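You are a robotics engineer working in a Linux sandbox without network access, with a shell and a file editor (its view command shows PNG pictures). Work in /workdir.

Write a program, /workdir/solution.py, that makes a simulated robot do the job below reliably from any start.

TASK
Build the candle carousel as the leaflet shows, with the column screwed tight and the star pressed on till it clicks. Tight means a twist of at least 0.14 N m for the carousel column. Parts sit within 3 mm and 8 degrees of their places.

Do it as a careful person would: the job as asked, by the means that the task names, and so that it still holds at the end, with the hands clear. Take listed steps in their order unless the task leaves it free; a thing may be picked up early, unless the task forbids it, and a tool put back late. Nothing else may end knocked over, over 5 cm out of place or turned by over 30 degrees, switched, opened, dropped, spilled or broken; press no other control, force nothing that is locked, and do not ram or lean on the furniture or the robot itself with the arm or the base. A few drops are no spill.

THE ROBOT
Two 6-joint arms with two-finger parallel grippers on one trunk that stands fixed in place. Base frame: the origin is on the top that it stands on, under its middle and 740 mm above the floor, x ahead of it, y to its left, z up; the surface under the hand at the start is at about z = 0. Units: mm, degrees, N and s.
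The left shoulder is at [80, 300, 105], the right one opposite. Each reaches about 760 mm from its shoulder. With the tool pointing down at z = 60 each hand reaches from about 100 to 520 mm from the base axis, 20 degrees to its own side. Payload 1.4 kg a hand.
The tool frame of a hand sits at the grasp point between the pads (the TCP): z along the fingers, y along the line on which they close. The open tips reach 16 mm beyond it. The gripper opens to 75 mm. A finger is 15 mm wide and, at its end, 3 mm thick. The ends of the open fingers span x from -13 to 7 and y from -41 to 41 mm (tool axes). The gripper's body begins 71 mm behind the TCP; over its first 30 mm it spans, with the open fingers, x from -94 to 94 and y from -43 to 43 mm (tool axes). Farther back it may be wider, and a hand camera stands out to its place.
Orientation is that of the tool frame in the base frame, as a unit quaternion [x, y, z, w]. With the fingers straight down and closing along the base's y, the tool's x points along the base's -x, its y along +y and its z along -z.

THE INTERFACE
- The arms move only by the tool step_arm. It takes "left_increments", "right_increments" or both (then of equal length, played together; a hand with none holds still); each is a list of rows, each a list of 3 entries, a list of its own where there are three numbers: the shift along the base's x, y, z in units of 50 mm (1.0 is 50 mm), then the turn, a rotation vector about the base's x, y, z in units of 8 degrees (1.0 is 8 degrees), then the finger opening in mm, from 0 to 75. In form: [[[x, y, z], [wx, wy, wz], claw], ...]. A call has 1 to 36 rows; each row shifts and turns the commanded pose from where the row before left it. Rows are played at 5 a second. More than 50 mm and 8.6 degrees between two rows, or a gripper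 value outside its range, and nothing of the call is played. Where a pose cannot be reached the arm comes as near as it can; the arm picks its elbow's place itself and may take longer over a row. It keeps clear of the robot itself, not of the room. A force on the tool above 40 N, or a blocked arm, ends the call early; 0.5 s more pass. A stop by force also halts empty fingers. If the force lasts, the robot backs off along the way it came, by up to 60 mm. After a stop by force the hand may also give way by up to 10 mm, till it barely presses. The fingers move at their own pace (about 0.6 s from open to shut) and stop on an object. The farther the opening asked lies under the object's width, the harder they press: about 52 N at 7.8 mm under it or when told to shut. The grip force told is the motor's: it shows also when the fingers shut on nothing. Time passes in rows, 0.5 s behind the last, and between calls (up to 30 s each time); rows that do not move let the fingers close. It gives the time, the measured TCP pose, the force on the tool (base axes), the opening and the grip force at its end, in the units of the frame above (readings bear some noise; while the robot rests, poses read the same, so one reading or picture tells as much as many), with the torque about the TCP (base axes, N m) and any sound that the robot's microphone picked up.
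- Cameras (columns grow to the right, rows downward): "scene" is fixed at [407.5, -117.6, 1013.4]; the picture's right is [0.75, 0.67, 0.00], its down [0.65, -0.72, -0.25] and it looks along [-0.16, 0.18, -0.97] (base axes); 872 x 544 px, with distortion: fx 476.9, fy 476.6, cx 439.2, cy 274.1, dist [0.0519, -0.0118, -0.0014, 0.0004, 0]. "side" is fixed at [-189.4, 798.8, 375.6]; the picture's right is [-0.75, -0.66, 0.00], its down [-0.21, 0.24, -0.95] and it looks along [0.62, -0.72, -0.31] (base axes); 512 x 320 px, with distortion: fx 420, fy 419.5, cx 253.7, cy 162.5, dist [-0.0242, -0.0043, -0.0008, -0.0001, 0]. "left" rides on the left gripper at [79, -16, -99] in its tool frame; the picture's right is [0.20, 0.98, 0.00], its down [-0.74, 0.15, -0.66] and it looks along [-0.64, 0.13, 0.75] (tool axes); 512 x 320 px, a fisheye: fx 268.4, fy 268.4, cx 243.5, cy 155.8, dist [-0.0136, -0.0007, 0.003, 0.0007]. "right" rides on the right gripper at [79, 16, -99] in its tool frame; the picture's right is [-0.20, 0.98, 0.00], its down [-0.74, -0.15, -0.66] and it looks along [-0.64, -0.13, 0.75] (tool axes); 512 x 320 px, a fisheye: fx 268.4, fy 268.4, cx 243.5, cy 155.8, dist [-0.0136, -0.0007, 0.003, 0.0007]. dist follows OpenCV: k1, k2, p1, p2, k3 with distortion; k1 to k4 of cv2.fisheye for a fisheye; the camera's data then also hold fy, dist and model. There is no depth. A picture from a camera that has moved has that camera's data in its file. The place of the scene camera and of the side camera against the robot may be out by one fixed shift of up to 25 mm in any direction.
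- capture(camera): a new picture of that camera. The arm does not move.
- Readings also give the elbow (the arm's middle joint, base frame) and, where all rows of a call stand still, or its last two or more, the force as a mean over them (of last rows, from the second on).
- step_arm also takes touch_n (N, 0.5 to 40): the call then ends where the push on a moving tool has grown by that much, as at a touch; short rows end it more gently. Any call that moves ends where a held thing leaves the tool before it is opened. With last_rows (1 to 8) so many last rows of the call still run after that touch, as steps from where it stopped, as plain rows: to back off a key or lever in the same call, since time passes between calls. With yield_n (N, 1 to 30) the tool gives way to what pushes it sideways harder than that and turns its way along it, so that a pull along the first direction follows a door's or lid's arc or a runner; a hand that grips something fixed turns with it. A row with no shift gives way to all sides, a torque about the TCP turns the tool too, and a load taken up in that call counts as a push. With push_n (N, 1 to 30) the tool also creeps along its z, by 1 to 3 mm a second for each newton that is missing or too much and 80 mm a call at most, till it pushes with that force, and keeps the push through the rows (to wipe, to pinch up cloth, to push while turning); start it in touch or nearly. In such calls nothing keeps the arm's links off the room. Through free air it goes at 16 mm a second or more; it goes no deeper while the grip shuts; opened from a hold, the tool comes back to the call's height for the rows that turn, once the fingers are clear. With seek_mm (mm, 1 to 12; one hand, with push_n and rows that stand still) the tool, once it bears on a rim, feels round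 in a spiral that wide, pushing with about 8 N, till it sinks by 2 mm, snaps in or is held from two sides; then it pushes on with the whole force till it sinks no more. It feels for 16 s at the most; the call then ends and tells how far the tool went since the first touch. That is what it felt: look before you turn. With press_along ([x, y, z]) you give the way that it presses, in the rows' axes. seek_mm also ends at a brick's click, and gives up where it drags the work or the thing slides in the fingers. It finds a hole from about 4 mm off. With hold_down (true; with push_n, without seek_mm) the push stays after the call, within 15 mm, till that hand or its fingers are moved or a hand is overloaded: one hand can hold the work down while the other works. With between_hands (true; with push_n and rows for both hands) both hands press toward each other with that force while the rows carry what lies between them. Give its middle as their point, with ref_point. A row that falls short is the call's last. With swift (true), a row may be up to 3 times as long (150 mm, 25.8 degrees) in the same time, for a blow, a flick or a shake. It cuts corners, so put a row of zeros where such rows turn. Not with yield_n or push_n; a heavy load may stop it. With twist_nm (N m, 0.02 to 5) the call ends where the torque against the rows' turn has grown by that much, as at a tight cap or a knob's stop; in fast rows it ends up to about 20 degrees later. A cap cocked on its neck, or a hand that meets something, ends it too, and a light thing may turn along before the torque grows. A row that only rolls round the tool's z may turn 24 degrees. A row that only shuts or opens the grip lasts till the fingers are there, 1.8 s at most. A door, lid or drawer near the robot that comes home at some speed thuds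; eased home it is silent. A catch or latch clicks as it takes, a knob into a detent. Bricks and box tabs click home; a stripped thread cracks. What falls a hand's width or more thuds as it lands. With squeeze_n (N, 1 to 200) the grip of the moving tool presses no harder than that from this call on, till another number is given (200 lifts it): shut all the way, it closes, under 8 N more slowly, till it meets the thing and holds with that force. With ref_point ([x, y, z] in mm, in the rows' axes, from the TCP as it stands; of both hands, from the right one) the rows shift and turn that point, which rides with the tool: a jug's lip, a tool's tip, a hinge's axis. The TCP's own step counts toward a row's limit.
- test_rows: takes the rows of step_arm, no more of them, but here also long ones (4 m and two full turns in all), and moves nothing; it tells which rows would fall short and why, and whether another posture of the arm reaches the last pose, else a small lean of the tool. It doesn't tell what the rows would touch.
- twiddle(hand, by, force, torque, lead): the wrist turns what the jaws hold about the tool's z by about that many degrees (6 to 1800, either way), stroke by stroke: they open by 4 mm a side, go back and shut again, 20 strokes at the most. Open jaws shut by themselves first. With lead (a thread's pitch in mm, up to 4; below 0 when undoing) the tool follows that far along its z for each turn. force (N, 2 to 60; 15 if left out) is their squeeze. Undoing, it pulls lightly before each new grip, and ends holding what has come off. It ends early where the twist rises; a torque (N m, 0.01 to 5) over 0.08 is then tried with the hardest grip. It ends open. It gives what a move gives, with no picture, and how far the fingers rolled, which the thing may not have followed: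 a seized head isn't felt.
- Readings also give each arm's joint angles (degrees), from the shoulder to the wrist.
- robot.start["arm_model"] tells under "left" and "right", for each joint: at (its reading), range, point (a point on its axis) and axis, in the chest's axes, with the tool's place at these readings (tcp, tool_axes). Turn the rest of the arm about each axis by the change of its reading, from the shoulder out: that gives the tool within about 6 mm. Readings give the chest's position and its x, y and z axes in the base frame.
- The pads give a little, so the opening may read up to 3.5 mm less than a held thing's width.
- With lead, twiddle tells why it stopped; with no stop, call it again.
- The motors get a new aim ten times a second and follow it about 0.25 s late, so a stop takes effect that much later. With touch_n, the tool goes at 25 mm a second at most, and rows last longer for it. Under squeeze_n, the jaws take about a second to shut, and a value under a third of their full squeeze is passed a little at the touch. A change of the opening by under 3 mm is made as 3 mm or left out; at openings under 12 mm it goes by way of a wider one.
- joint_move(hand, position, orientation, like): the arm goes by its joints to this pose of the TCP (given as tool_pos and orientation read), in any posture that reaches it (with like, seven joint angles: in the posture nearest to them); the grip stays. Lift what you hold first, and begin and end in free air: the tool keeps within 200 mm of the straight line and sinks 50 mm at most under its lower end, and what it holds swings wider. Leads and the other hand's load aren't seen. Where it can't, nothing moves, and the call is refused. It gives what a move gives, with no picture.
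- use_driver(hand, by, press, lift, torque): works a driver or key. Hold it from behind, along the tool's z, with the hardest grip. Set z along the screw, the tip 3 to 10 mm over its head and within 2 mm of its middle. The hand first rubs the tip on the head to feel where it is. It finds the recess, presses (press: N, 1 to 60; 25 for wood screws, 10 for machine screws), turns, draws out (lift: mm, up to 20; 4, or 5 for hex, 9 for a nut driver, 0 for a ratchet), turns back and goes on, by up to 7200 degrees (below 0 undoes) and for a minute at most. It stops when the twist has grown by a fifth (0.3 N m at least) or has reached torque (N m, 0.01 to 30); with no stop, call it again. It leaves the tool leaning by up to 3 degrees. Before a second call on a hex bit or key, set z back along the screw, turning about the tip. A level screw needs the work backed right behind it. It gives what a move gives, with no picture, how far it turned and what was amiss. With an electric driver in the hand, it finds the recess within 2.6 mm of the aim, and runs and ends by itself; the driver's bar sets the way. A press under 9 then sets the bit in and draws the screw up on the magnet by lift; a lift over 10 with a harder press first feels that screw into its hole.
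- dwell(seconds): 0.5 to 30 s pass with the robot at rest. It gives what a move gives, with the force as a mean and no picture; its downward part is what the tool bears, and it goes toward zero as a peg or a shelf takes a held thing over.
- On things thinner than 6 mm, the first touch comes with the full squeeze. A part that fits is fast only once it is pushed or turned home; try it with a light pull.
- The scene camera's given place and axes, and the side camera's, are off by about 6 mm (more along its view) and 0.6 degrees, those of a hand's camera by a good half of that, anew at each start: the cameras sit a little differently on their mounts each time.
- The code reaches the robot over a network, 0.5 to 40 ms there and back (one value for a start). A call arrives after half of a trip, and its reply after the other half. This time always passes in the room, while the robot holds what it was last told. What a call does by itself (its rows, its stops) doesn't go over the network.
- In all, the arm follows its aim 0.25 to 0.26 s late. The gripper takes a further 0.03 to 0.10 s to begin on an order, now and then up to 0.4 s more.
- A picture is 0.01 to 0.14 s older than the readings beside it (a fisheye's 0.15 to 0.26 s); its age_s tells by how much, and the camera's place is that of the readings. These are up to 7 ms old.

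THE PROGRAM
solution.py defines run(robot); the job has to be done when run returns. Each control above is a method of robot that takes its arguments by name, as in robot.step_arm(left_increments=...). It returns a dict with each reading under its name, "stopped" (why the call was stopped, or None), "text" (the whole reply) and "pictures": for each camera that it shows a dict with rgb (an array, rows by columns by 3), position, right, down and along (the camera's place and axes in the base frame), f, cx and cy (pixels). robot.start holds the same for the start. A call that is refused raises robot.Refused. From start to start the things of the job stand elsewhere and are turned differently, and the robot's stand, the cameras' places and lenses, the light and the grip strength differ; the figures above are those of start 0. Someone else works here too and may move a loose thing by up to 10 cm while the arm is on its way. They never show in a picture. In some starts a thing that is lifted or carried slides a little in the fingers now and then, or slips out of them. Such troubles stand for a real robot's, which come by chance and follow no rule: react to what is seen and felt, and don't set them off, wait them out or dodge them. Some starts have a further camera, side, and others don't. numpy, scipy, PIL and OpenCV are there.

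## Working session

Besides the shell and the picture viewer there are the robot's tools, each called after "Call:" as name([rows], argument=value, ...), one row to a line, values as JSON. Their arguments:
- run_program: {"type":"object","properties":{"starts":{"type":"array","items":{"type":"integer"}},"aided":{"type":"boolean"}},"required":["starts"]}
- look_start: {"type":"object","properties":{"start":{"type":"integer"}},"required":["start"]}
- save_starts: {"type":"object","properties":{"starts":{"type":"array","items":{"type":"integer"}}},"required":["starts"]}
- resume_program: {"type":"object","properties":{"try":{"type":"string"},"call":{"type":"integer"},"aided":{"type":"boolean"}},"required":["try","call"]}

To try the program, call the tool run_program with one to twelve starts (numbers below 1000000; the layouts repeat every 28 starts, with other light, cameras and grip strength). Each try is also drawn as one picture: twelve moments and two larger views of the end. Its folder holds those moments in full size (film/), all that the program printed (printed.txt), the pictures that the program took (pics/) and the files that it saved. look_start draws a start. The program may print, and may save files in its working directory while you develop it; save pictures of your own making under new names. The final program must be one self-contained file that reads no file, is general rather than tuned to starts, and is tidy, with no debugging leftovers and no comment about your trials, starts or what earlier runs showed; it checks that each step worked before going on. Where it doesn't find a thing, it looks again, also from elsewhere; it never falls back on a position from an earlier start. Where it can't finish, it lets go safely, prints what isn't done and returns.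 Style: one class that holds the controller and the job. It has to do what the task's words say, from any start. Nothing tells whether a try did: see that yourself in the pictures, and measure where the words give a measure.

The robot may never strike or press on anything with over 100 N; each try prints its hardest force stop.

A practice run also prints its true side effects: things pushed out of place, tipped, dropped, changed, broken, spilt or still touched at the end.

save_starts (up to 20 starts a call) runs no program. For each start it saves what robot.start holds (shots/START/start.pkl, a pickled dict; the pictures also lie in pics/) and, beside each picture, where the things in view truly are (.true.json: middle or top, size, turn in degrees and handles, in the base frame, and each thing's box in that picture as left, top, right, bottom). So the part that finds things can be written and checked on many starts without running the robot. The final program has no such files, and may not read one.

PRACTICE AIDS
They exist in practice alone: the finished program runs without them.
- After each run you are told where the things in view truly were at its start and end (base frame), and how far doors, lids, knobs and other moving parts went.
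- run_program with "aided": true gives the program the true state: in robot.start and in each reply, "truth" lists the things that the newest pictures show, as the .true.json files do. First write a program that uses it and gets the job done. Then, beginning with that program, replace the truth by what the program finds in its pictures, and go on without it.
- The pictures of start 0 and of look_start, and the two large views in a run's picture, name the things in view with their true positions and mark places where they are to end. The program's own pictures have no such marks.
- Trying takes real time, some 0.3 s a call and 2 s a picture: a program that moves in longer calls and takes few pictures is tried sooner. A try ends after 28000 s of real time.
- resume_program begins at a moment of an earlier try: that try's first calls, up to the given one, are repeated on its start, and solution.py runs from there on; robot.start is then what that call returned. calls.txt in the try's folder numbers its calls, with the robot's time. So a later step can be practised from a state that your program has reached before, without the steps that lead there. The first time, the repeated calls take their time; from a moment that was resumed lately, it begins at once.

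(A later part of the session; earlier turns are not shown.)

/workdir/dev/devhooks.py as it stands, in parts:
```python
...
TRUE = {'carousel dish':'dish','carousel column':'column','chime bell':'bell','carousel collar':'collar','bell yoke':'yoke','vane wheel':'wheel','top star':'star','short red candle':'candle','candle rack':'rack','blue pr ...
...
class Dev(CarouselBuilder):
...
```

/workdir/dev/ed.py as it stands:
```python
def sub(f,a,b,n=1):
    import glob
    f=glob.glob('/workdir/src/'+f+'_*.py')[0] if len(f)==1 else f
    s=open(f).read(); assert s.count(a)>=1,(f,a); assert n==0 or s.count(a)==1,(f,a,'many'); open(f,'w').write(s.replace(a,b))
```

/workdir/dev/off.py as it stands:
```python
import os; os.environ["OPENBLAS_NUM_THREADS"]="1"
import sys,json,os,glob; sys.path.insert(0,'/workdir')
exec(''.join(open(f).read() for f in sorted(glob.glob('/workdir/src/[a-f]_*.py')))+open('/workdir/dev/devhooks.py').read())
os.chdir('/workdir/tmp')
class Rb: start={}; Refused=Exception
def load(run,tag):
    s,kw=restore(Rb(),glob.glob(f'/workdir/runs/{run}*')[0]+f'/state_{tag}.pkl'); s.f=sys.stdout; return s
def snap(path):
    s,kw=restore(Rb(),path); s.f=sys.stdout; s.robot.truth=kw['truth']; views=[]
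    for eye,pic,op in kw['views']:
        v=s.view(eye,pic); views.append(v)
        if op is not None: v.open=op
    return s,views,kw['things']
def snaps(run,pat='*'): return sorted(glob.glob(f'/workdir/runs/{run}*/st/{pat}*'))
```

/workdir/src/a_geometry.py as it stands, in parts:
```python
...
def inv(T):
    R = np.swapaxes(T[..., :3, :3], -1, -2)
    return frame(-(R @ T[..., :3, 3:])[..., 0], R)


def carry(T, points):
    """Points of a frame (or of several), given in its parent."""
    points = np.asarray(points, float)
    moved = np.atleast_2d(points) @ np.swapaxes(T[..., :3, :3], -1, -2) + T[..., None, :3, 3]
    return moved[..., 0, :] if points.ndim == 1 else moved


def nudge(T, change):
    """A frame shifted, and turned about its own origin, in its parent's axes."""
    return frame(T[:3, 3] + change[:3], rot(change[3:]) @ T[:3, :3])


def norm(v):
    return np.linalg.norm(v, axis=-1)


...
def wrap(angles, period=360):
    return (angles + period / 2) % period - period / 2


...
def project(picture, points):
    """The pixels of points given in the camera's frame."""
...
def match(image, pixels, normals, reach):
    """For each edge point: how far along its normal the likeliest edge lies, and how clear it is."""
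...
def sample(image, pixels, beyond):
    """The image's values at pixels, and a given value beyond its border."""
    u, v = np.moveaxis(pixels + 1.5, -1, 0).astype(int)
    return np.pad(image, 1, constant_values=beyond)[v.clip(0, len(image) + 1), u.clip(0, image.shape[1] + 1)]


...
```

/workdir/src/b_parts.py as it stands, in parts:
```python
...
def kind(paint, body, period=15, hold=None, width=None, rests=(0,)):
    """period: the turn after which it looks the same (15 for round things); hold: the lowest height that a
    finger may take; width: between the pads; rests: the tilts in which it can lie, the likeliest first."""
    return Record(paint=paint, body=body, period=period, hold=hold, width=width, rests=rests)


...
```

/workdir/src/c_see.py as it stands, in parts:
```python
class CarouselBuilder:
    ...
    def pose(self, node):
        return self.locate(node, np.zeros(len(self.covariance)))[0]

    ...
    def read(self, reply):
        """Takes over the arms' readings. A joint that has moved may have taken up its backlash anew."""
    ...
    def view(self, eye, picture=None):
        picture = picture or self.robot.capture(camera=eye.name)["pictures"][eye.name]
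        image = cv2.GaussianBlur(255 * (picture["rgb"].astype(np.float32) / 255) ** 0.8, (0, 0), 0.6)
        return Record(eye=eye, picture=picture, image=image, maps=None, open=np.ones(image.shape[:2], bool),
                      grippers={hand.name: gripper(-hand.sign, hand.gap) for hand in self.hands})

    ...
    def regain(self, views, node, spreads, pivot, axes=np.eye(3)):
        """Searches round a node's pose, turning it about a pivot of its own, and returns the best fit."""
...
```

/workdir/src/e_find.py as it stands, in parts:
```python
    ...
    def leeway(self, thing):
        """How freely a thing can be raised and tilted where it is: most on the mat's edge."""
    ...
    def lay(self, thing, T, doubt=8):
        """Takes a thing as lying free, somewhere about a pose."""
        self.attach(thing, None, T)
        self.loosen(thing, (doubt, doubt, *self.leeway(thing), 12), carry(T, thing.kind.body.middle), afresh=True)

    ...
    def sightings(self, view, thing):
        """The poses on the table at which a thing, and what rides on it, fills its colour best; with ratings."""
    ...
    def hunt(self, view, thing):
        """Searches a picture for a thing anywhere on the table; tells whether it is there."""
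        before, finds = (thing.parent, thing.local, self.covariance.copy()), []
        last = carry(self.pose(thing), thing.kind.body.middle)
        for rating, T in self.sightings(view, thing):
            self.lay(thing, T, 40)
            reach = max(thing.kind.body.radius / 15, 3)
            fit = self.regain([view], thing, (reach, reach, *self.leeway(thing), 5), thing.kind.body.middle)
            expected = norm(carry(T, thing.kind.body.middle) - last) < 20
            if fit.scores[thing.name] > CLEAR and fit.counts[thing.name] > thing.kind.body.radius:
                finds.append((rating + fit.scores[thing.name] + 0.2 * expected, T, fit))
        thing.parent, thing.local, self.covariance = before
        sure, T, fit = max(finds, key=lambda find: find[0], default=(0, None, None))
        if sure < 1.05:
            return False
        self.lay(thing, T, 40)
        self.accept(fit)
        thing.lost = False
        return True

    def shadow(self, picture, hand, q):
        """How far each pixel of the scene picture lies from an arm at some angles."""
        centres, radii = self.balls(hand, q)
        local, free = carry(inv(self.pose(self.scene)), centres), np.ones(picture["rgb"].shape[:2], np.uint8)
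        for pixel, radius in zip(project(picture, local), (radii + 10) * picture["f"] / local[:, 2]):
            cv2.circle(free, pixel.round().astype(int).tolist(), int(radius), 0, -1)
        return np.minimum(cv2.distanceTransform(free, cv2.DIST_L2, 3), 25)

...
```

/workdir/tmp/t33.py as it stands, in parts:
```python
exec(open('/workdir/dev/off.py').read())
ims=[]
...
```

Call:
run_program(starts=[39,32,28,29,30,35,46,49], aided=true)

```text
start 39: the program ran to its end; ended at 189 s after 61 calls; force stops 0; side effects: none; picture: runs/025_start39/film.png
truly, at the start (base frame, mm): carousel dish middle [344.0, 90.0, 21.0], turned -22.0 degrees; short red candle middle [252.0, 409.0, 51.0], turned -89.0 degrees; short red candle middle [253.0, 365.0, 51.0], turned -89.0 degrees; short red candle middle [254.0, 321.0, 51.0], turned -89.0 degrees; short red candle middle [255.0, 277.0, 51.0], turned -89.0 degrees; bell yoke middle [254.0, -338.0, 11.0], turned 3.0 degrees; chime bell middle [196.0, -214.0, 20.0], turned 40.0 degrees; chime bell middle [190.0, 17.0, 20.0], turned 98.0 degrees; carousel collar middle [390.0, 271.0, 19.0], turned -116.0 degrees; vane wheel middle [442.0, -210.0, 20.0], turned 161.0 degrees; carousel column middle [421.0, -49.0, 97.0], turned -89.0 degrees; top star middle [441.0, 244.0, 15.0], turned 86.0 degrees; candle rack middle [253.0, 343.0, 18.0], turned -89.0 degrees; carousel leaflet middle [600.0, 337.0, 133.0], turned -91.0 degrees; blue prep board middle [328.0, 94.0, 4.0], turned -89.0 degrees
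truly, at the end (base frame, mm): carousel dish middle [344.0, 90.0, 21.0], turned -22.0 degrees; short red candle middle [252.0, 409.0, 51.0], turned -89.0 degrees; short red candle middle [253.0, 365.0, 51.0], turned -89.0 degrees; short red candle middle [254.0, 321.0, 51.0], turned -89.0 degrees; short red candle middle [255.0, 277.0, 51.0], turned -89.0 degrees; bell yoke middle [254.0, -338.0, 11.0], turned 3.0 degrees; chime bell middle [196.0, -214.0, 20.0], turned 40.0 degrees; chime bell middle [190.0, 17.0, 20.0], turned 98.0 degrees; carousel collar middle [390.0, 271.0, 19.0], turned -116.0 degrees; vane wheel middle [442.0, -210.0, 20.0], turned 161.0 degrees; carousel column middle [421.0, -49.0, 97.0], turned -89.0 degrees; top star middle [441.0, 244.0, 15.0], turned 86.0 degrees; candle rack middle [253.0, 343.0, 18.0], turned -89.0 degrees; blue prep board middle [328.0, 94.0, 4.0], turned -89.0 degrees; carousel leaflet middle [600.0, 337.0, 133.0], turned -91.0 degrees

start 32: the program ran to its end; ended at 236 s after 69 calls; force stops 0; side effects: none; picture: runs/025_start32/film.png
truly, at the start (base frame, mm): carousel dish middle [330.0, 1.0, 21.0], turned -90.0 degrees; short red candle middle [262.0, 317.0, 51.0], turned -90.0 degrees; short red candle middle [262.0, 273.0, 51.0], turned -90.0 degrees; short red candle middle [261.0, 229.0, 51.0], turned -90.0 degrees; short red candle middle [261.0, 185.0, 51.0], turned -90.0 degrees; bell yoke middle [293.0, -137.0, 23.0], turned 171.0 degrees; chime bell middle [189.0, -14.0, 20.0], turned 27.0 degrees; chime bell middle [312.0, -394.0, 20.0], turned 174.0 degrees; carousel collar middle [370.0, 261.0, 19.0], turned -180.0 degrees; vane wheel middle [441.0, -266.0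, 20.0], turned 29.0 degrees; carousel column middle [419.0, -145.0, 97.0], turned -90.0 degrees; top star middle [361.0, 338.0, 15.0], turned 41.0 degrees; candle rack middle [262.0, 251.0, 18.0], turned -90.0 degrees; carousel leaflet middle [588.0, 200.0, 133.0], turned -90.0 degrees; blue prep board middle [330.0, 1.0, 4.0], turned -90.0 degrees
truly, at the end (base frame, mm): carousel dish middle [330.0, 1.0, 21.0], turned -90.0 degrees; short red candle middle [262.0, 317.0, 51.0], turned -90.0 degrees; short red candle middle [262.0, 273.0, 51.0], turned -90.0 degrees; short red candle middle [261.0, 229.0, 51.0], turned -90.0 degrees; short red candle middle [261.0, 185.0, 51.0], turned -90.0 degrees; bell yoke middle [293.0, -137.0, 23.0], turned 171.0 degrees; chime bell middle [189.0, -14.0, 20.0], turned 27.0 degrees; chime bell middle [312.0, -394.0, 20.0], turned 174.0 degrees; carousel collar middle [370.0, 261.0, 19.0], turned -180.0 degrees; vane wheel middle [441.0, -266.0, 20.0], turned 29.0 degrees; carousel column middle [419.0, -145.0, 97.0], turned -90.0 degrees; top star middle [361.0, 338.0, 15.0], turned 41.0 degrees; candle rack middle [262.0, 251.0, 18.0], turned -90.0 degrees; carousel leaflet middle [588.0, 200.0, 133.0], turned -90.0 degrees

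start 28: the program ran to its end; ended at 223 s after 74 calls; force stops 0; side effects: none; picture: runs/025_start28/film.png
truly, at the start (base frame, mm): carousel dish middle [316.0, 99.0, 21.0], turned -78.0 degrees; short red candle middle [270.0, 416.0, 51.0], turned -90.0 degrees; short red candle middle [270.0, 372.0, 51.0], turned -90.0 degrees; short red candle middle [270.0, 328.0, 51.0], turned -90.0 degrees; short red candle middle [270.0, 284.0, 51.0], turned -90.0 degrees; bell yoke middle [259.0, -118.0, 23.0], turned -17.0 degrees; chime bell middle [216.0, -197.0, 20.0], turned 78.0 degrees; chime bell middle [374.0, -283.0, 20.0], turned -86.0 degrees; carousel collar middle [379.0, 306.0, 19.0], turned 54.0 degrees; vane wheel middle [496.0, -212.0, 19.0], turned 115.0 degrees; carousel column middle [430.0, -45.0, 97.0], turned -90.0 degrees; top star middle [328.0, 465.0, 15.0], turned -45.0 degrees; candle rack middle [270.0, 350.0, 18.0], turned -90.0 degrees; carousel leaflet middle [600.0, 301.0, 133.0], turned -89.0 degrees; blue prep board middle [340.0, 100.0, 4.0], turned -90.0 degrees
truly, at the end (base frame, mm): carousel dish middle [316.0, 99.0, 21.0], turned -78.0 degrees; short red candle middle [270.0, 416.0, 51.0], turned -90.0 degrees; short red candle middle [270.0, 372.0, 51.0], turned -90.0 degrees; short red candle middle [270.0, 328.0, 51.0], turned -90.0 degrees; short red candle middle [270.0, 284.0, 51.0], turned -90.0 degrees; bell yoke middle [259.0, -118.0, 23.0], turned -17.0 degrees; chime bell middle [216.0, -197.0, 20.0], turned 78.0 degrees; chime bell middle [374.0, -283.0, 20.0], turned -86.0 degrees; carousel collar middle [379.0, 306.0, 19.0], turned 54.0 degrees; vane wheel middle [496.0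, -212.0, 19.0], turned 115.0 degrees; carousel column middle [430.0, -45.0, 97.0], turned -90.0 degrees; top star middle [328.0, 465.0, 15.0], turned -45.0 degrees; candle rack middle [270.0, 350.0, 18.0], turned -90.0 degrees; blue prep board middle [340.0, 100.0, 4.0], turned -90.0 degrees; carousel leaflet middle [600.0, 301.0, 133.0], turned -89.0 degrees

start 29: the program ran to its end; ended at 215 s after 73 calls; force stops 0; side effects: none; picture: runs/025_start29/film.png
truly, at the start (base frame, mm): carousel dish middle [364.0, 8.0, 21.0], turned 90.0 degrees; short red candle middle [270.0, 316.0, 51.0], turned -90.0 degrees; short red candle middle [270.0, 272.0, 51.0], turned -90.0 degrees; short red candle middle [270.0, 228.0, 51.0], turned -90.0 degrees; short red candle middle [270.0, 184.0, 51.0], turned -90.0 degrees; bell yoke middle [261.0, -268.0, 23.0], turned -134.0 degrees; chime bell middle [179.0, -383.0, 17.0], turned -129.0 degrees; chime bell middle [339.0, -148.0, 20.0], turned -2.0 degrees; carousel collar middle [414.0, 153.0, 19.0], turned 8.0 degrees; vane wheel middle [466.0, -281.0, 20.0], turned 55.0 degrees; carousel column middle [430.0, -145.0, 97.0], turned -90.0 degrees; top star middle [418.0, 236.0, 15.0], turned 132.0 degrees; candle rack middle [270.0, 250.0, 18.0], turned -90.0 degrees; carousel leaflet middle [588.0, 200.0, 133.0], turned -90.0 degrees; blue prep board middle [340.0, 0.0, 4.0], turned -90.0 degrees
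truly, at the end (base frame, mm): carousel dish middle [364.0, 8.0, 21.0], turned 90.0 degrees; short red candle middle [270.0, 316.0, 51.0], turned -90.0 degrees; short red candle middle [270.0, 272.0, 51.0], turned -90.0 degrees; short red candle middle [270.0, 228.0, 51.0], turned -90.0 degrees; short red candle middle [270.0, 184.0, 51.0], turned -90.0 degrees; bell yoke middle [261.0, -268.0, 23.0], turned -134.0 degrees; chime bell middle [179.0, -383.0, 17.0], turned -129.0 degrees; chime bell middle [339.0, -148.0, 20.0], turned -2.0 degrees; carousel collar middle [414.0, 153.0, 19.0], turned 8.0 degrees; vane wheel middle [466.0, -281.0, 20.0], turned 55.0 degrees; carousel column middle [430.0, -145.0, 97.0], turned -90.0 degrees; top star middle [418.0, 236.0, 15.0], turned 132.0 degrees; candle rack middle [270.0, 250.0, 18.0], turned -90.0 degrees; carousel leaflet middle [588.0, 200.0, 133.0], turned -90.0 degrees

start 30: the program ran to its end; ended at 194 s after 62 calls; force stops 0; side effects: none; picture: runs/025_start30/film.png
truly, at the start (base frame, mm): carousel dish middle [340.0, 100.0, 21.0], turned -90.0 degrees; short red candle middle [270.0, 416.0, 51.0], turned -90.0 degrees; short red candle middle [270.0, 372.0, 51.0], turned -90.0 degrees; short red candle middle [270.0, 328.0, 51.0], turned -90.0 degrees; short red candle middle [270.0, 284.0, 51.0], turned -90.0 degrees; bell yoke middle [184.0, -68.0, 22.0], turned -179.0 degrees; chime bell middle [333.0, -296.0, 20.0], turned 54.0 degrees; chime bell middle [252.0, -117.0, 20.0], turned 7.0 degrees; carousel collar middle [386.0, 345.0, 19.0], turned 177.0 degrees; vane wheel middle [448.0, -166.0, 20.0], turned -171.0 degrees; carousel column middle [430.0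, -45.0, 97.0], turned -90.0 degrees; top star middle [355.0, 269.0, 15.0], turned 150.0 degrees; candle rack middle [270.0, 350.0, 18.0], turned -90.0 degrees; carousel leaflet middle [598.0, 306.0, 133.0], turned -91.0 degrees; blue prep board middle [340.0, 100.0, 4.0], turned -90.0 degrees
truly, at the end (base frame, mm): carousel dish middle [340.0, 100.0, 21.0], turned -90.0 degrees; short red candle middle [270.0, 416.0, 51.0], turned -90.0 degrees; short red candle middle [270.0, 372.0, 51.0], turned -90.0 degrees; short red candle middle [270.0, 328.0, 51.0], turned -90.0 degrees; short red candle middle [270.0, 284.0, 51.0], turned -90.0 degrees; bell yoke middle [184.0, -68.0, 22.0], turned -179.0 degrees; chime bell middle [333.0, -296.0, 20.0], turned 54.0 degrees; chime bell middle [252.0, -117.0, 20.0], turned 7.0 degrees; carousel collar middle [386.0, 345.0, 19.0], turned 177.0 degrees; vane wheel middle [448.0, -166.0, 20.0], turned -171.0 degrees; carousel column middle [430.0, -45.0, 97.0], turned -90.0 degrees; top star middle [355.0, 269.0, 15.0], turned 150.0 degrees; candle rack middle [270.0, 350.0, 18.0], turned -90.0 degrees; blue prep board middle [340.0, 100.0, 4.0], turned -90.0 degrees; carousel leaflet middle [598.0, 306.0, 133.0], turned -91.0 degrees

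start 35: the program ran to its end; ended at 227 s after 75 calls; force stops 0; side effects: none; picture: runs/025_start35/film.png
truly, at the start (base frame, mm): carousel dish middle [290.0, -50.0, 21.0], turned -90.0 degrees; short red candle middle [220.0, 266.0, 51.0], turned -90.0 degrees; short red candle middle [220.0, 222.0, 51.0], turned -90.0 degrees; short red candle middle [220.0, 178.0, 51.0], turned -90.0 degrees; short red candle middle [220.0, 134.0, 51.0], turned -90.0 degrees; bell yoke middle [274.0, -264.0, 23.0], turned 143.0 degrees; chime bell middle [149.0, -429.0, 20.0], turned -53.0 degrees; chime bell middle [130.0, -167.0, 17.0], turned 147.0 degrees; carousel collar middle [309.0, 324.0, 19.0], turned 37.0 degrees; vane wheel middle [315.0, -436.0, 20.0], turned 152.0 degrees; carousel column middle [380.0, -195.0, 97.0], turned -90.0 degrees; top star middle [302.0, 154.0, 15.0], turned -14.0 degrees; carousel leaflet middle [553.0, 143.0, 133.0], turned -91.0 degrees; candle rack middle [220.0, 200.0, 18.0], turned -90.0 degrees; blue prep board middle [290.0, -50.0, 4.0], turned -90.0 degrees
truly, at the end (base frame, mm): carousel dish middle [290.0, -50.0, 21.0], turned -90.0 degrees; short red candle middle [220.0, 266.0, 51.0], turned -90.0 degrees; short red candle middle [220.0, 222.0, 51.0], turned -90.0 degrees; short red candle middle [220.0, 178.0, 51.0], turned -90.0 degrees; short red candle middle [220.0, 134.0, 51.0], turned -90.0 degrees; bell yoke middle [274.0, -264.0, 23.0], turned 143.0 degrees; chime bell middle [149.0, -429.0, 20.0], turned -53.0 degrees; chime bell middle [130.0, -167.0, 17.0], turned 147.0 degrees; carousel collar middle [309.0, 324.0, 19.0], turned 37.0 degrees; vane wheel middle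 [315.0, -436.0, 20.0], turned 152.0 degrees; carousel column middle [380.0, -195.0, 97.0], turned -90.0 degrees; top star middle [302.0, 154.0, 15.0], turned -14.0 degrees; candle rack middle [220.0, 200.0, 18.0], turned -90.0 degrees; blue prep board middle [290.0, -50.0, 4.0], turned -90.0 degrees; carousel leaflet middle [553.0, 143.0, 133.0], turned -91.0 degrees

start 46: the program ran to its end; ended at 372 s after 115 calls; force stops 0; side effects: none; picture: runs/025_start46/film.png
truly, at the start (base frame, mm): carousel dish middle [365.0, 36.0, 21.0], turned 163.0 degrees; short red candle middle [270.0, 316.0, 51.0], turned -90.0 degrees; short red candle middle [270.0, 272.0, 51.0], turned -90.0 degrees; short red candle middle [270.0, 228.0, 51.0], turned -90.0 degrees; short red candle middle [270.0, 184.0, 51.0], turned -90.0 degrees; bell yoke middle [219.0, -228.0, 23.0], turned 113.0 degrees; chime bell middle [203.0, -411.0, 17.0], turned 167.0 degrees; chime bell middle [291.0, -346.0, 20.0], turned -178.0 degrees; carousel collar middle [467.0, 166.0, 19.0], turned -82.0 degrees; vane wheel middle [439.0, -287.0, 20.0], turned -176.0 degrees; carousel column middle [430.0, -145.0, 97.0], turned -90.0 degrees; top star middle [451.0, 299.0, 15.0], turned -54.0 degrees; candle rack middle [270.0, 250.0, 18.0], turned -90.0 degrees; carousel leaflet middle [597.0, 181.0, 133.0], turned -92.0 degrees; blue prep board middle [340.0, 0.0, 4.0], turned -90.0 degrees
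truly, at the end (base frame, mm): carousel dish middle [365.0, 36.0, 21.0], turned 163.0 degrees; short red candle middle [270.0, 316.0, 51.0], turned -90.0 degrees; short red candle middle [270.0, 272.0, 51.0], turned -90.0 degrees; short red candle middle [270.0, 228.0, 51.0], turned -90.0 degrees; short red candle middle [270.0, 184.0, 51.0], turned -90.0 degrees; bell yoke middle [219.0, -228.0, 23.0], turned 113.0 degrees; chime bell middle [203.0, -411.0, 17.0], turned 167.0 degrees; chime bell middle [313.0, -278.0, 20.0], turned -168.0 degrees; carousel collar middle [467.0, 166.0, 19.0], turned -82.0 degrees; vane wheel middle [439.0, -287.0, 20.0], turned -176.0 degrees; carousel column middle [430.0, -145.0, 97.0], turned -90.0 degrees; top star middle [451.0, 299.0, 15.0], turned -54.0 degrees; candle rack middle [270.0, 250.0, 18.0], turned -90.0 degrees; carousel leaflet middle [597.0, 181.0, 133.0], turned -92.0 degrees; blue prep board middle [340.0, 0.0, 4.0], turned -90.0 degrees

start 49: the program ran to its end; ended at 184 s after 60 calls; force stops 0; side effects: none; picture: runs/025_start49/film.png
truly, at the start (base frame, mm): carousel dish middle [340.0, 0.0, 21.0], turned -90.0 degrees; short red candle middle [270.0, 316.0, 51.0], turned -90.0 degrees; short red candle middle [270.0, 272.0, 51.0], turned -90.0 degrees; short red candle middle [270.0, 228.0, 51.0], turned -90.0 degrees; short red candle middle [270.0, 184.0, 51.0], turned -90.0 degrees; bell yoke middle [191.0, -237.0, 23.0], turned -87.0 degrees; chime bell middle [286.0, -238.0, 20.0], turned -139.0 degrees; chime bell middle [290.0, -408.0, 18.0], turned 18.0 degrees; carousel collar middle [388.0, 131.0, 19.0], turned -154.0 degrees; vane wheel middle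 [456.0, -324.0, 20.0], turned -106.0 degrees; carousel column middle [430.0, -145.0, 97.0], turned -90.0 degrees; top star middle [422.0, 172.0, 15.0], turned -166.0 degrees; candle rack middle [270.0, 250.0, 18.0], turned -90.0 degrees; carousel leaflet middle [592.0, 220.0, 133.0], turned -91.0 degrees; blue prep board middle [340.0, 0.0, 4.0], turned -90.0 degrees; large fountain tier middle [265.0, -330.0, -209.0], turned -90.0 degrees
truly, at the end (base frame, mm): carousel dish middle [340.0, 0.0, 21.0], turned -90.0 degrees; short red candle middle [270.0, 316.0, 51.0], turned -90.0 degrees; short red candle middle [270.0, 272.0, 51.0], turned -90.0 degrees; short red candle middle [270.0, 228.0, 51.0], turned -90.0 degrees; short red candle middle [270.0, 184.0, 51.0], turned -90.0 degrees; bell yoke middle [191.0, -237.0, 23.0], turned -87.0 degrees; chime bell middle [286.0, -238.0, 20.0], turned -139.0 degrees; chime bell middle [290.0, -408.0, 18.0], turned 18.0 degrees; carousel collar middle [388.0, 131.0, 19.0], turned -154.0 degrees; vane wheel middle [456.0, -324.0, 20.0], turned -106.0 degrees; carousel column middle [430.0, -145.0, 97.0], turned -90.0 degrees; top star middle [422.0, 172.0, 15.0], turned -166.0 degrees; candle rack middle [270.0, 250.0, 18.0], turned -90.0 degrees; carousel leaflet middle [592.0, 220.0, 133.0], turned -91.0 degrees; auger stand middle [120.0, 360.0, -209.0], turned -90.0 degrees; blue prep board middle [340.0, 0.0, 4.0], turned -90.0 degrees
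```

```bash
cd /workdir
for r in runs/025_*; do echo "== $r"; grep -h "hunt.*False\|!!\|recover.*False\|Error" $r/log.txt | sed 's/\.0\([] ,]\)/\1/g; s/  */ /g; s/TRUE.*//' | cut -c1-110 | head -14; done
```

```text
== runs/025_start28
 21 5 hunt mat scene False [0.85 0.86 0.85 0.67 0.58 0.59] [ 0. 0. -8992.] yaw 0 tilt 0 
 21 37 hunt bell 2 scene False [0.22 0.06 0.05 0.04 0.04 0.33] [ 0. 0. -8988.] yaw 0 tilt 0 
 29 41 hunt mat scene False [0.59 0.85 0.85 0.85 0.58 0.85] [ 0. 0. -8992.] yaw 0 tilt 0 
 31 42 recover mat False [0. 0. 0.] 0 moved [0. 0. 0.] [0. 0. 0.]
 31 45 hunt mat right False [0.59 0.62 0.65 0.59 0.61 0.6 ] [ 0. 0. -8992.] yaw 0 tilt 0 
 34 46 recover mat False [0. 0. 0.] 0 moved [0. 0. 0.] [0. 0. 0.]
 34 48 hunt mat left False [0.62 0.6 0.62 0.43 0.56 0.43] [ 0. 0. -8992.] yaw 0 tilt 0 
 36 48 recover mat False [0. 0. 0.] 0 moved [0. 0. 0.] [0. 0. 0.]
 36 51 hunt mat left False [0.63 0.75 0.44 0.64 0.4 0.45] [ 0. 0. -8992.] yaw 0 tilt 0 
 38 51 recover mat False [0. 0. 0.] 0 moved [0. 0. 0.] [0. 0. 0.]
 38 54 hunt mat left False [0.57 0.75 0.75 0.57 0.56 0.57] [ 0. 0. -8992.] yaw 0 tilt 0 
 41 54 recover mat False [0. 0. 0.] 0 moved [0. 0. 0.] [0. 0. 0.]
 41 56 hunt mat right False [0.6 0.63 0.57 0.66 0.6 0.61] [ 0. 0. -8992.] yaw 0 tilt 0 
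 43 57 recover mat False [0. 0. 0.] 0 moved [0. 0. 0.] [0. 0. 0.]
== runs/025_start29
 21 5 hunt mat scene False [0.64 0.64 0.88 0.89 0.64 0.89] [ 0. 0. -8992.] yaw 0 tilt 0
 21 15 hunt leaflet scene False [0.73 0.72 0.73 0.22 0.72 0.72] [ 0. 0. -8868.] yaw 0 tilt 0 
 21 73 hunt bell 2 scene False [0.27 0.25 0.24 0.28 0.14 0.26] [ 0. 0. -8988.] yaw 0 tilt 0 
 30 78 hunt mat scene False [0.9 0.9 0.9 0.66 0.65 0.9 ] [ 0. 0. -8992.] yaw 0 tilt 0
 32 79 recover mat False [0. 0. 0.] 0 moved [0. 0. 0.] [0. 0. 0.]
 32 82 hunt mat right False [0.88 0.87 0.87 0.61 0.71 0.68] [ 0. 0. -8992.] yaw 0 tilt 0 
 34 82 recover mat False [0. 0. 0.] 0 moved [0. 0. 0.] [0. 0. 0.]
 34 85 hunt mat right False [0.77 0.79 0.71 0.81 0.73 0.76] [ 0. 0. -8992.] yaw 0 tilt 0 
 36 85 recover mat False [0. 0. 0.] 0 moved [0. 0. 0.] [0. 0. 0.]
 36 88 hunt mat right False [0.89 0.88 0.8 0.89 0.89 0.79] [ 0. 0. -8992.] yaw 0 tilt 0 
 38 88 recover mat False [0. 0. 0.] 0 moved [0. 0. 0.] [0. 0. 0.]
 38 90 hunt mat right False [0.8 0.65 0.75 0.76 0.74 0.89] [ 0. 0. -8992.] yaw 0 tilt 0 
 40 90 recover mat False [0. 0. 0.] 0 moved [0. 0. 0.] [0. 0. 0.]
 40 93 hunt mat right False [0.9 0.8 0.78 0.77 0.89 0.79] [ 0. 0. -8992.] yaw 0 tilt 0 
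== runs/025_start30
 15 4 hunt mat scene False [0.8 0.8 0.6 0.58 0.6 0.6 ] [ 0. 0. -8992.] yaw 0 tilt 0
 16 47 hunt mat scene False [0.75 0.75 0.58 0.54 0.58 0.54] [ 0. 0. -8992.] yaw 0 tilt 0
 19 48 recover mat False [0. 0. 0.] 0 moved [0. 0. 0.] [0. 0. 0.]
 19 50 hunt mat right False [0.55 0.44 0.54 0.6 0.52 0.55] [ 0. 0. -8992.] yaw 0 tilt 0 
 22 51 recover mat False [0. 0. 0.] 0 moved [0. 0. 0.] [0. 0. 0.]
 22 53 hunt mat left False [0.46 0.44 0.47 0.31 0.45 0.4 ] [ 0. 0. -8992.] yaw 0 tilt 0 
 25 54 recover mat False [0. 0. 0.] 0 moved [0. 0. 0.] [0. 0. 0.]
 25 56 hunt mat right False [0.57 0.55 0.56 0.58 0.56 0.46] [ 0. 0. -8992.] yaw 0 tilt 0 
 27 57 recover mat False [0. 0. 0.] 0 moved [0. 0. 0.] [0. 0. 0.]
 27 59 hunt mat right False [0.42 0.43 0.43 0.42 0.4 0.44] [ 0. 0. -8992.] yaw 0 tilt 0 
 29 59 recover mat False [0. 0. 0.] 0 moved [0. 0. 0.] [0. 0. 0.]
 29 62 hunt mat right False [0.56 0.38 0.57 0.55 0.38 0.41] [ 0. 0. -8992.] yaw 0 tilt 0 
 31 62 recover mat False [0. 0. 0.] 0 moved [0. 0. 0.] [0. 0. 0.]
 31 65 hunt mat right False [0.44 0.48 0.47 0.48 0.54 0.49] [ 0. 0. -8992.] yaw 0 tilt 0 
== runs/025_start32
 15 13 hunt leaflet scene False [0.15 0.15 0.14 0.15 0.11 0.14] [ 0. 0. -8868.] yaw 0 tilt 0
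 26 61 hunt leaflet scene False [0.16 0.13 0.14 0.15 0.14 0.13] [ 0. 0. -8868.] yaw 0 tilt 0
 29 64 recover leaflet False [0. 0. 0.] 0 moved [0. 0. 0.] [0. 0. 0.]
 29 67 hunt leaflet left False [0.2 0.19 0.19 0.18 0.17 0.2 ] [ 0. 0. -8868.] yaw 0 tilt 0 
 30 67 recover leaflet False [0. 0. 0.] 0 moved [0. 0. 0.] [0. 0. 0.]
 30 71 hunt leaflet left False [0.19 0.21 0.18 0.2 0.17 0.17] [ 0. 0. -8868.] yaw 0 tilt 0 
 31 71 recover leaflet False [0. 0. 0.] 0 moved [0. 0. 0.] [0. 0. 0.]
 31 75 hunt leaflet left False [0.16 0.19 0.18 0.23 0.18 0.19] [ 0. 0. -8868.] yaw 0 tilt 0 
 34 75 recover leaflet False [0. 0. 0.] 0 moved [0. 0. 0.] [0. 0. 0.]
 34 78 hunt leaflet right False [0.27 0.36 0.2 0.29 0.13 0.3 ] [ 0. 0. -8868.] yaw 0 tilt 0 
 36 78 recover leaflet False [0. 0. 0.] 0 moved [0. 0. 0.] [0. 0. 0.]
 36 80 hunt leaflet right False [0.67 0.67 0.17 0.22 0.16 0.67] [ 0. 0. -8868.] yaw 0 tilt 0 
 38 81 recover leaflet False [0. 0. 0.] 0 moved [0. 0. 0.] [0. 0. 0.]
 38 83 hunt leaflet right False [0.32 0.29 0.37 0.28 0.36 0.3 ] [ 0. 0. -8868.] yaw 0 tilt 0 
== runs/025_start35
 20 5 hunt mat scene False [0.85 0.85 0.6 0.6 0.85 0.6 ] [ 0. 0. -8992.] yaw 0 tilt 0
 20 16 hunt leaflet scene False [0.65 0.65 0.64 0.65 0.65 0.64] [ 0. 0. -8868.] yaw 0 tilt 0
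 20 82 hunt bell 2 scene False [0.25 0.27 0.34 0.34 0.14 0.24] [ 0. 0. -8988.] yaw 0 tilt 0 
 29 86 hunt mat scene False [0.63 0.86 0.6 0.86 0.86 0.6 ] [ 0. 0. -8992.] yaw 0 tilt 0
 32 88 recover mat False [0. 0. 0.] 0 moved [0. 0. 0.] [0. 0. 0.]
 32 90 hunt mat right False [0.55 0.54 0.68 0.54 0.68 0.5 ] [ 0. 0. -8992.] yaw 0 tilt 0 
 34 90 recover mat False [0. 0. 0.] 0 moved [0. 0. 0.] [0. 0. 0.]
 34 92 hunt mat right False [0.52 0.53 0.49 0.76 0.65 0.74] [ 0. 0. -8992.] yaw 0 tilt 0 
 36 93 recover mat False [0. 0. 0.] 0 moved [0. 0. 0.] [0. 0. 0.]
 36 95 hunt mat right False [0.53 0.62 0.54 0.66 0.62 0.53] [ 0. 0. -8992.] yaw 0 tilt 0 
 39 95 recover mat False [0. 0. 0.] 0 moved [0. 0. 0.] [0. 0. 0.]
 39 97 hunt mat left False [0.47 0.46 0.37 0.46 0.51 0.46] [ 0. 0. -8992.] yaw 0 tilt 0 
 42 97 recover mat False [0. 0. 0.] 0 moved [0. 0. 0.] [0. 0. 0.]
 42 99 hunt mat right False [0.52 0.52 0.52 0.52 0.54 0.52] [ 0. 0. -8992.] yaw 0 tilt 0 
== runs/025_start39
 15 4 hunt mat scene False [0.61 0.85 0.85 0.84 0.75 0.57] [ 0. 0. -8992.] yaw 0 tilt 0
 15 31 hunt yoke scene False [0.52 0.19 0.32 0.32 0.19 0.44] [ 0. 0. -8986.] yaw 0 tilt 0 
 16 46 hunt mat scene False [0.61 0.74 0.61 0.59 0.6 0.58] [ 0. 0. -8992.] yaw 0 tilt 0
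 20 47 recover mat False [0. 0. 0.] 0 moved [0. 0. 0.] [0. 0. 0.]
 20 49 hunt mat right False [0.69 0.7 0.81 0.81 0.72 0.63] [ 0. 0. -8992.] yaw 0 tilt 0 
 22 50 recover mat False [0. 0. 0.] 0 moved [0. 0. 0.] [0. 0. 0.]
 22 52 hunt mat right False [0.59 0.64 0.47 0.61 0.88 0.64] [ 0. 0. -8992.] yaw 0 tilt 0 
 24 52 recover mat False [0. 0. 0.] 0 moved [0. 0. 0.] [0. 0. 0.]
 24 55 hunt mat right False [0.66 0.7 0.8 0.82 0.65 0.7 ] [ 0. 0. -8992.] yaw 0 tilt 0 
 27 55 recover mat False [0. 0. 0.] 0 moved [0. 0. 0.] [0. 0. 0.]
 27 58 hunt mat left False [0.83 0.86 0.66 0.8 0.84 0.65] [ 0. 0. -8992.] yaw 0 tilt 0 
 30 58 recover mat False [0. 0. 0.] 0 moved [0. 0. 0.] [0. 0. 0.]
 30 61 hunt mat right False [0.65 0.71 0.8 0.82 0.81 0.63] [ 0. 0. -8992.] yaw 0 tilt 0 
 32 61 recover mat False [0. 0. 0.] 0 moved [0. 0. 0.] [0. 0. 0.]
== runs/025_start46
 21 32 hunt bell 2 scene False [0.22 0.15 0.21 0.13 0.15 0.2 ] [ 0. 0. -8988.] yaw 0 tilt 0 
 33 37 hunt column right False [0.16 0.18 0.34 0.15 0.19 0.17] [ 427. -144. 97.] yaw -0 tilt 0 
 34 40 hunt column right False [0.17 0.15 0.15 0.36 0.17 0.15] [ 427. -144. 97.] yaw -0 tilt 0 
 45 44 hunt column right False [0.15 0.14 0.18 0.16 0.15 0.15] [ 427. -144. 97.] yaw 0 tilt 0 
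 55 51 recover dish False [0.27 0.27 0.28] 1073 moved [0. 0. 0.] [0. 0. 0.]
 83 64 hunt bell 2 scene False [0.2 0.2 0.18 0.15 0.18 0.18] [ 0. 0. -8988.] yaw 0 tilt 0 
 86 69 hunt bell 2 right False [0.2 0.2 0.21 0.16 0.21 0.1 ] [ 0. 0. -8988.] yaw 0 tilt 0 
 88 71 hunt bell 2 right False [0.26 0.19 0.06 0.37 0.22 0.17] [ 0. 0. -8988.] yaw 0 tilt 0 
 90 74 hunt bell 2 right False [0.23 0.22 0.21 0.22 0.16 0.18] [ 0. 0. -8988.] yaw 0 tilt 0 
 92 77 hunt bell 2 right False [0.04 0.04 0.17 0.13 0.22 0.18] [ 0. 0. -8988.] yaw 0 tilt 0 
 94 79 hunt bell 2 right False [0.23 0.07 0.3 0.32 0.18 0.33] [ 0. 0. -8988.] yaw 0 tilt 0 
 96 82 hunt bell 2 right False [0.18 0.14 0.1 0.12 0.17 0.14] [ 0. 0. -8988.] yaw 0 tilt 0 
 98 85 hunt bell 2 right False [0.08 0.18 0.08 0.09 0.11 0.08] [ 0. 0. -8988.] yaw 0 tilt 0 
 100 88 hunt bell 2 right False [0.02 0.1 0.04 0.17 0.18 0.05] [ 0. 0. -8988.] yaw 0 tilt 0 
== runs/025_start49
 15 5 hunt mat scene False [0.75 0.77 0.48 0.74 0.77 0.52] [ 0. 0. -8992.] yaw 0 tilt 0
 15 14 hunt leaflet scene False [0.53 0.43 0.18 0.13 0.29 0.18] [ 0. 0. -8868.] yaw 0 tilt 0
 15 51 hunt bell scene False [0.27 0.16 0.24 0.21 0.25 0.21] [ 0. 0. -8988.] yaw 0 tilt 0 
 15 55 hunt bell 2 scene False [0.27 0.16 0.24 0.21 0.25 0.21] [ 0. 0. -8988.] yaw 0 tilt 0 
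 16 59 hunt mat scene False [0.78 0.78 0.51 0.78 0.52 0.52] [ 0. 0. -8992.] yaw 0 tilt 0
 19 60 recover mat False [0. 0. 0.] 0 moved [0. 0. 0.] [0. 0. 0.]
 19 62 hunt mat right False [0.52 0.52 0.53 0.54 0.51 0.51] [ 0. 0. -8992.] yaw 0 tilt 0 
 21 63 recover mat False [0. 0. 0.] 0 moved [0. 0. 0.] [0. 0. 0.]
 21 66 hunt mat right False [0.64 0.64 0.64 0.64 0.48 0.54] [ 0. 0. -8992.] yaw 0 tilt 0 
 23 66 recover mat False [0. 0. 0.] 0 moved [0. 0. 0.] [0. 0. 0.]
 23 69 hunt mat right False [0.5 0.5 0.51 0.52 0.5 0.49] [ 0. 0. -8992.] yaw 0 tilt 0 
 25 69 recover mat False [0. 0. 0.] 0 moved [0. 0. 0.] [0. 0. 0.]
 25 71 hunt mat right False [0.8 0.92 0.48 0.92 0.47 0.78] [ 0. 0. -8992.] yaw 0 tilt 0 
 27 71 recover mat False [0. 0. 0.] 0 moved [0. 0. 0.] [0. 0. 0.]
```

```bash
cd /workdir && python - <<'P'
exec(open('dev/ed.py').read())
sub('e',"fit.counts[thing.name] > thing.kind.body.radius:","fit.counts[thing.name] > min(thing.kind.body.radius, 70):")
P
cat > dev/bench.py <<'P'
exec(open('/workdir/dev/off.py').read())
import re
def truth_of(st):
    b=open('/workdir/all_truth.txt').read().split('-- ')[1:][st%28]; T=[]
    for l in b.strip().split('\n')[1:]:
        m=re.match(r'\s*(.*?) (\[.*?\]) (\[.*?\]) (\S+) (\S+)',l); T.append(dict(name=m[1],centre=eval(m[2]),size=eval(m[3]),yaw=float(m[4]),tilt=float(m[5])))
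    return T
def scene_case(tag):
    st=int(tag.split('start')[1])
    if os.path.exists(f'/workdir/runs/{tag}/data.pkl'):
        d=pickle.load(open(f'/workdir/runs/{tag}/data.pkl','rb')); s=Dev(Record(start=d['start'],Refused=Exception))
        pics=[v['picture'] for v in d['views'][:2]]
        free=[np.minimum(*[s.shadow(pics[0],h,q) for h,q in zip(s.hands,v['q'])]) for v in d['views'][:2]]
        w=cv2.GaussianBlur((free[1]>free[0]).astype(np.float32),(0,0),2)[...,None]
        v=s.view(s.scene,dict(pics[0],rgb=(pics[0]['rgb']*(1-w)+pics[1]['rgb']*w).astype(np.uint8))); v.open=np.max(free,0)>0
    else: s,(v,),_=snap(snaps(tag,'*hunt_mat')[0])
    s.robot.truth=truth_of(st); s.f=open(f'/workdir/tmp/b_{st}.txt','w'); v.n=st
    return s,v
def errors(s,th,e0=0):
    T=s.pose(th); c=carry(T,th.kind.body.middle); k=th.name.split()[0]
    tr=min([t for t in s.robot.truth if TRUE.get(t['name'])==k],key=lambda t:norm(c[:2]-e0-t['centre'][:2]))
    ey=wrap(np.degrees(np.arctan2(T[1,0],T[0,0]))-tr['yaw'],th.kind.period if T[2,2]>.7 else 360) if th.kind.period>15 else 0
    return c[:2]-e0-tr['centre'][:2],ey,np.degrees(np.arccos(T[2,2]))-tr['tilt']
CASES=sorted({os.path.basename(os.path.dirname(f)) for f in glob.glob('/workdir/runs/*/data.pkl')}|{f.split('/')[3] for f in snaps('0','*hunt_mat')})
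def one(tag):
    t0=time.time(); s,v=scene_case(tag); out=[]; e0=0
    for th in s.things:
        if th.parent: continue
        ok=s.hunt(v,th); k=th.name
        if not ok:
            cam=s.pose(s.scene); tr=[t for t in s.robot.truth if TRUE.get(t['name'])==k.split()[0]]
            hid=any(not sample(v.open,project(v.picture,carry(inv(cam),np.array(t['centre'])+np.r_[e0+np.zeros(2),0])),False) for t in tr)
            out.append(f'({k} hidden)' if hid and k not in('mat','leaflet') else f'{k} MISSED'); continue
        e,ey,et=errors(s,th,e0)
        if k=='mat': e0=e
        if norm(e)>(45 if k=='mat' else 14) or abs(ey)>8 or abs(et)>12: out.append(f'{k} WRONG(e{norm(e):.0f} y{ey:.0f} t{et:.0f})')
    return ' '.join([tag,*out,f'{time.time()-t0:.0f}s'])
if __name__=='__main__':
    from multiprocessing import Pool
    cv2.setNumThreads(1)
    with Pool(2) as p:
        for r in p.imap(one,[c for c in CASES if not sys.argv[1:] or any(a in c for a in sys.argv[1:])]): print(r,flush=True)
P
timeout 570 python dev/bench.py
```

```text
020_start31 yoke WRONG(e6 y-1 t-12) (bell 2 hidden) 27s
020_start37 bell 2 MISSED 34s
020_start39 leaflet MISSED yoke MISSED bell 2 WRONG(e665 y0 t115) 69s
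021_start28 30s
021_start36 bell 2 MISSED 29s
021_start41 wheel WRONG(e14 y1 t0) yoke WRONG(e17 y-0 t-9) 29s
021_start47 leaflet WRONG(e16 y1 t0) rack MISSED wheel WRONG(e18 y1 t0) yoke WRONG(e18 y0 t1) column WRONG(e474 y0 t0) star WRONG(e17 y0 t-2) bell WRONG(e20 y0 t0) bell 2 WRONG(e28 y0 t95) collar WRONG(e16 y0 t0) 26s
021_start49 bell 2 WRONG(e14 y0 t101) 24s
021_start53 leaflet WRONG(e51 y-1 t0) 37s
021_start59 yoke WRONG(e8 y-0 t-25) bell 2 MISSED 25s
025_start28 bell MISSED bell 2 MISSED 29s
025_start29 (bell 2 hidden) 25s
025_start30 29s
025_start32 leaflet MISSED bell 2 WRONG(e10 y0 t132) 46s
025_start35 bell MISSED bell 2 MISSED 29s
025_start39 leaflet MISSED yoke MISSED bell 2 MISSED 77s
025_start46 bell 2 MISSED 29s
025_start49 bell WRONG(e19 y0 t100) 27s
```

```bash
cd /workdir && cat > dev/cand.py <<'P'
exec(open('/workdir/dev/bench.py').read().split("def one(")[0])
def cands(s,v,th,e0=0,n=6):
    before=(th.parent,th.local,s.covariance.copy()); out=[]
    for rating,T in s.sightings(v,th)[:n]:
        s.lay(th,T,40); reach=max(th.kind.body.radius/15,3)
        fit=s.regain([v],th,(reach,reach,*s.leeway(th),5),th.kind.body.middle); th.local=nudge(th.local,fit.change[th.slots]); e,ey,et=errors(s,th,e0)
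        out.append(f"{'*' if norm(e)<14 and abs(ey)<10 and abs(et)<20 else '~' if norm(e)<25 else ''}{rating:.2f}+{fit.scores[th.name]:.2f}/{int(fit.counts[th.name])}")
    th.parent,th.local,s.covariance=before; return ' '.join(out)
def one(tag):
    s,v=scene_case(tag); s.hunt(v,s.mat); e0=errors(s,s.mat)[0]; out=[]
    for th in s.things[1:]:
        if th.parent: continue
        if th.name.split()[0] in sys.argv[1].split(',') and th.name!='bell 2': out.append(th.name[:3]+' '+cands(s,v,th,e0))
        if th in (s.dish,s.leaflet): s.hunt(v,th)
    return tag[4:]+' '+' | '.join(out)
if __name__=='__main__':
    from multiprocessing import Pool
    cv2.setNumThreads(1)
    with Pool(2) as p:
        for r in p.imap(one,[c for c in CASES if not sys.argv[2:] or any(a in c for a in sys.argv[2:])]): print(r,flush=True)
P
timeout 570 python dev/cand.py bell,leaflet
```

```text
start31 lea *0.72+0.57/257 *0.71+0.57/257 *0.71+0.57/257 *0.70+0.57/257 *0.69+0.57/257 *0.69+0.57/257 | bel 0.66+0.17/41 0.64+0.33/50 *0.63+0.86/60 0.60+0.12/58 0.60+0.12/59 0.59+0.13/58
start37 lea *0.68+0.54/252 *0.68+0.59/252 *0.68+0.59/252 *0.67+0.59/252 *0.66+0.59/252 *0.66+0.59/252 | bel 0.61+0.21/37 0.61+0.20/40 *0.60+0.77/56 0.59+0.23/39 0.59+0.16/15 0.59+0.21/25
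start39 lea ~0.75+0.36/477 ~0.71+0.36/477 *0.70+0.34/477 *0.67+0.34/478 *0.67+0.34/477 *0.67+0.34/477 | bel ~0.66+0.48/49 0.65+0.19/47 0.65+0.35/44 *0.65+0.66/53 0.65+0.15/55 0.64+0.09/58
start28 lea *0.68+0.60/353 *0.68+0.60/353 *0.64+0.60/353 *0.62+0.60/353 *0.62+0.60/353 *0.61+0.60/353 | bel 0.66+0.04/55 0.64+0.39/43 0.62+0.30/25 0.61+0.47/31 0.61+0.49/40 *0.60+0.86/44
start36 lea *0.74+0.56/234 *0.72+0.57/234 *0.71+0.57/234 *0.70+0.57/234 *0.69+0.57/234 *0.69+0.58/234 | bel *0.65+0.75/53 0.64+0.15/39 0.63+0.43/43 0.62+0.14/30 0.61+0.18/18 0.61+0.39/43
start41 lea *0.69+0.59/287 *0.68+0.60/287 *0.67+0.59/287 *0.66+0.59/287 *0.64+0.58/287 *0.62+0.59/287 | bel 0.64+0.11/48 *0.64+0.71/50 ~0.63+0.76/51 0.63+0.17/38 0.62+0.26/48 0.58+0.22/30
start47 lea ~0.75+0.68/254 ~0.74+0.68/254 ~0.73+0.68/254 ~0.73+0.68/254 ~0.72+0.67/254 ~0.72+0.68/254 | bel ~0.65+0.75/53 ~0.60+0.60/36 ~0.59+0.55/35 ~0.59+0.64/32 ~0.59+0.54/50 ~0.58+0.48/34
start49 lea ~0.52+0.51/169 *0.51+0.64/165 0.48+0.13/165 0.47+0.13/495 *0.47+0.91/161 *0.46+0.91/161 | bel *0.64+0.72/59 ~0.64+0.54/33 0.62+0.16/28 0.62+0.21/47 0.62+0.58/50 0.61+0.15/55
start53 lea 0.80+0.50/225 ~0.77+0.40/441 0.77+0.50/225 *0.74+0.48/485 *0.72+0.41/482 0.70+0.50/225 | bel 0.64+0.22/65 0.63+0.36/53 0.63+0.12/31 0.62+0.17/61 0.62+0.13/64 0.61+0.41/60
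start59 lea *0.74+0.57/261 *0.74+0.57/261 *0.74+0.57/261 *0.71+0.57/261 *0.71+0.56/261 *0.71+0.55/261 | bel 0.64+0.33/51 0.64+0.21/24 0.64+0.22/23 0.60+0.14/56 0.60+0.13/55 0.60+0.46/47
start28 lea *0.68+0.60/353 *0.67+0.60/353 *0.64+0.60/353 *0.63+0.60/353 *0.62+0.60/353 *0.60+0.60/353 | bel 0.64+0.08/55 0.61+0.04/53 0.61+0.32/20 0.61+0.36/43 0.60+0.28/37 0.60+0.07/41
start29 lea *0.61+0.71/216 *0.59+0.71/216 *0.57+0.71/215 *0.57+0.71/216 *0.55+0.71/216 *0.54+0.71/215 | bel 0.64+0.37/55 0.64+0.27/45 0.62+0.22/44 0.61+0.31/30 *0.61+0.72/59 0.61+0.14/38
start30 lea *0.70+0.56/335 *0.69+0.56/335 *0.67+0.56/335 *0.65+0.56/335 *0.65+0.53/335 *0.64+0.55/335 | bel *0.66+0.68/57 0.65+0.04/55 0.64+0.05/39 0.64+0.18/37 0.63+0.41/46 0.62+0.35/55
start32 lea 0.57+0.15/465 0.54+0.15/189 0.53+0.14/214 0.53+0.15/227 0.53+0.11/224 0.52+0.14/229 | bel 0.65+0.58/54 *0.65+0.80/67 0.64+0.16/52 0.64+0.22/28 0.62+0.19/68 0.62+0.30/64
start35 lea *0.77+0.63/266 *0.74+0.63/266 *0.73+0.63/266 *0.72+0.63/266 *0.70+0.34/242 *0.69+0.63/266 | bel 0.62+0.16/46 0.60+0.20/44 0.60+0.15/42 0.60+0.10/47 0.60+0.09/49 0.60+0.09/49
start39 lea *0.75+0.34/477 ~0.74+0.36/477 *0.70+0.34/477 *0.69+0.34/477 *0.67+0.34/477 ~0.67+0.36/477 | bel 0.66+0.19/47 0.65+0.33/44 0.65+0.16/55 *0.64+0.69/55 *0.64+0.72/55 0.64+0.19/55
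start46 lea *0.75+0.66/296 *0.75+0.66/296 *0.71+0.66/296 *0.70+0.65/296 *0.70+0.66/296 *0.69+0.66/296 | bel *0.68+0.75/66 0.64+0.22/59 0.64+0.26/61 0.64+0.32/60 0.63+0.19/50 0.61+0.15/57
start49 lea *0.52+0.55/168 ~0.51+0.42/172 0.48+0.10/507 *0.47+0.91/161 0.46+0.15/151 *0.45+0.91/161 | bel ~0.64+0.47/37 ~0.63+0.51/46 0.62+0.16/28 0.61+0.46/50 ~0.61+0.47/47 *0.61+0.42/56
```

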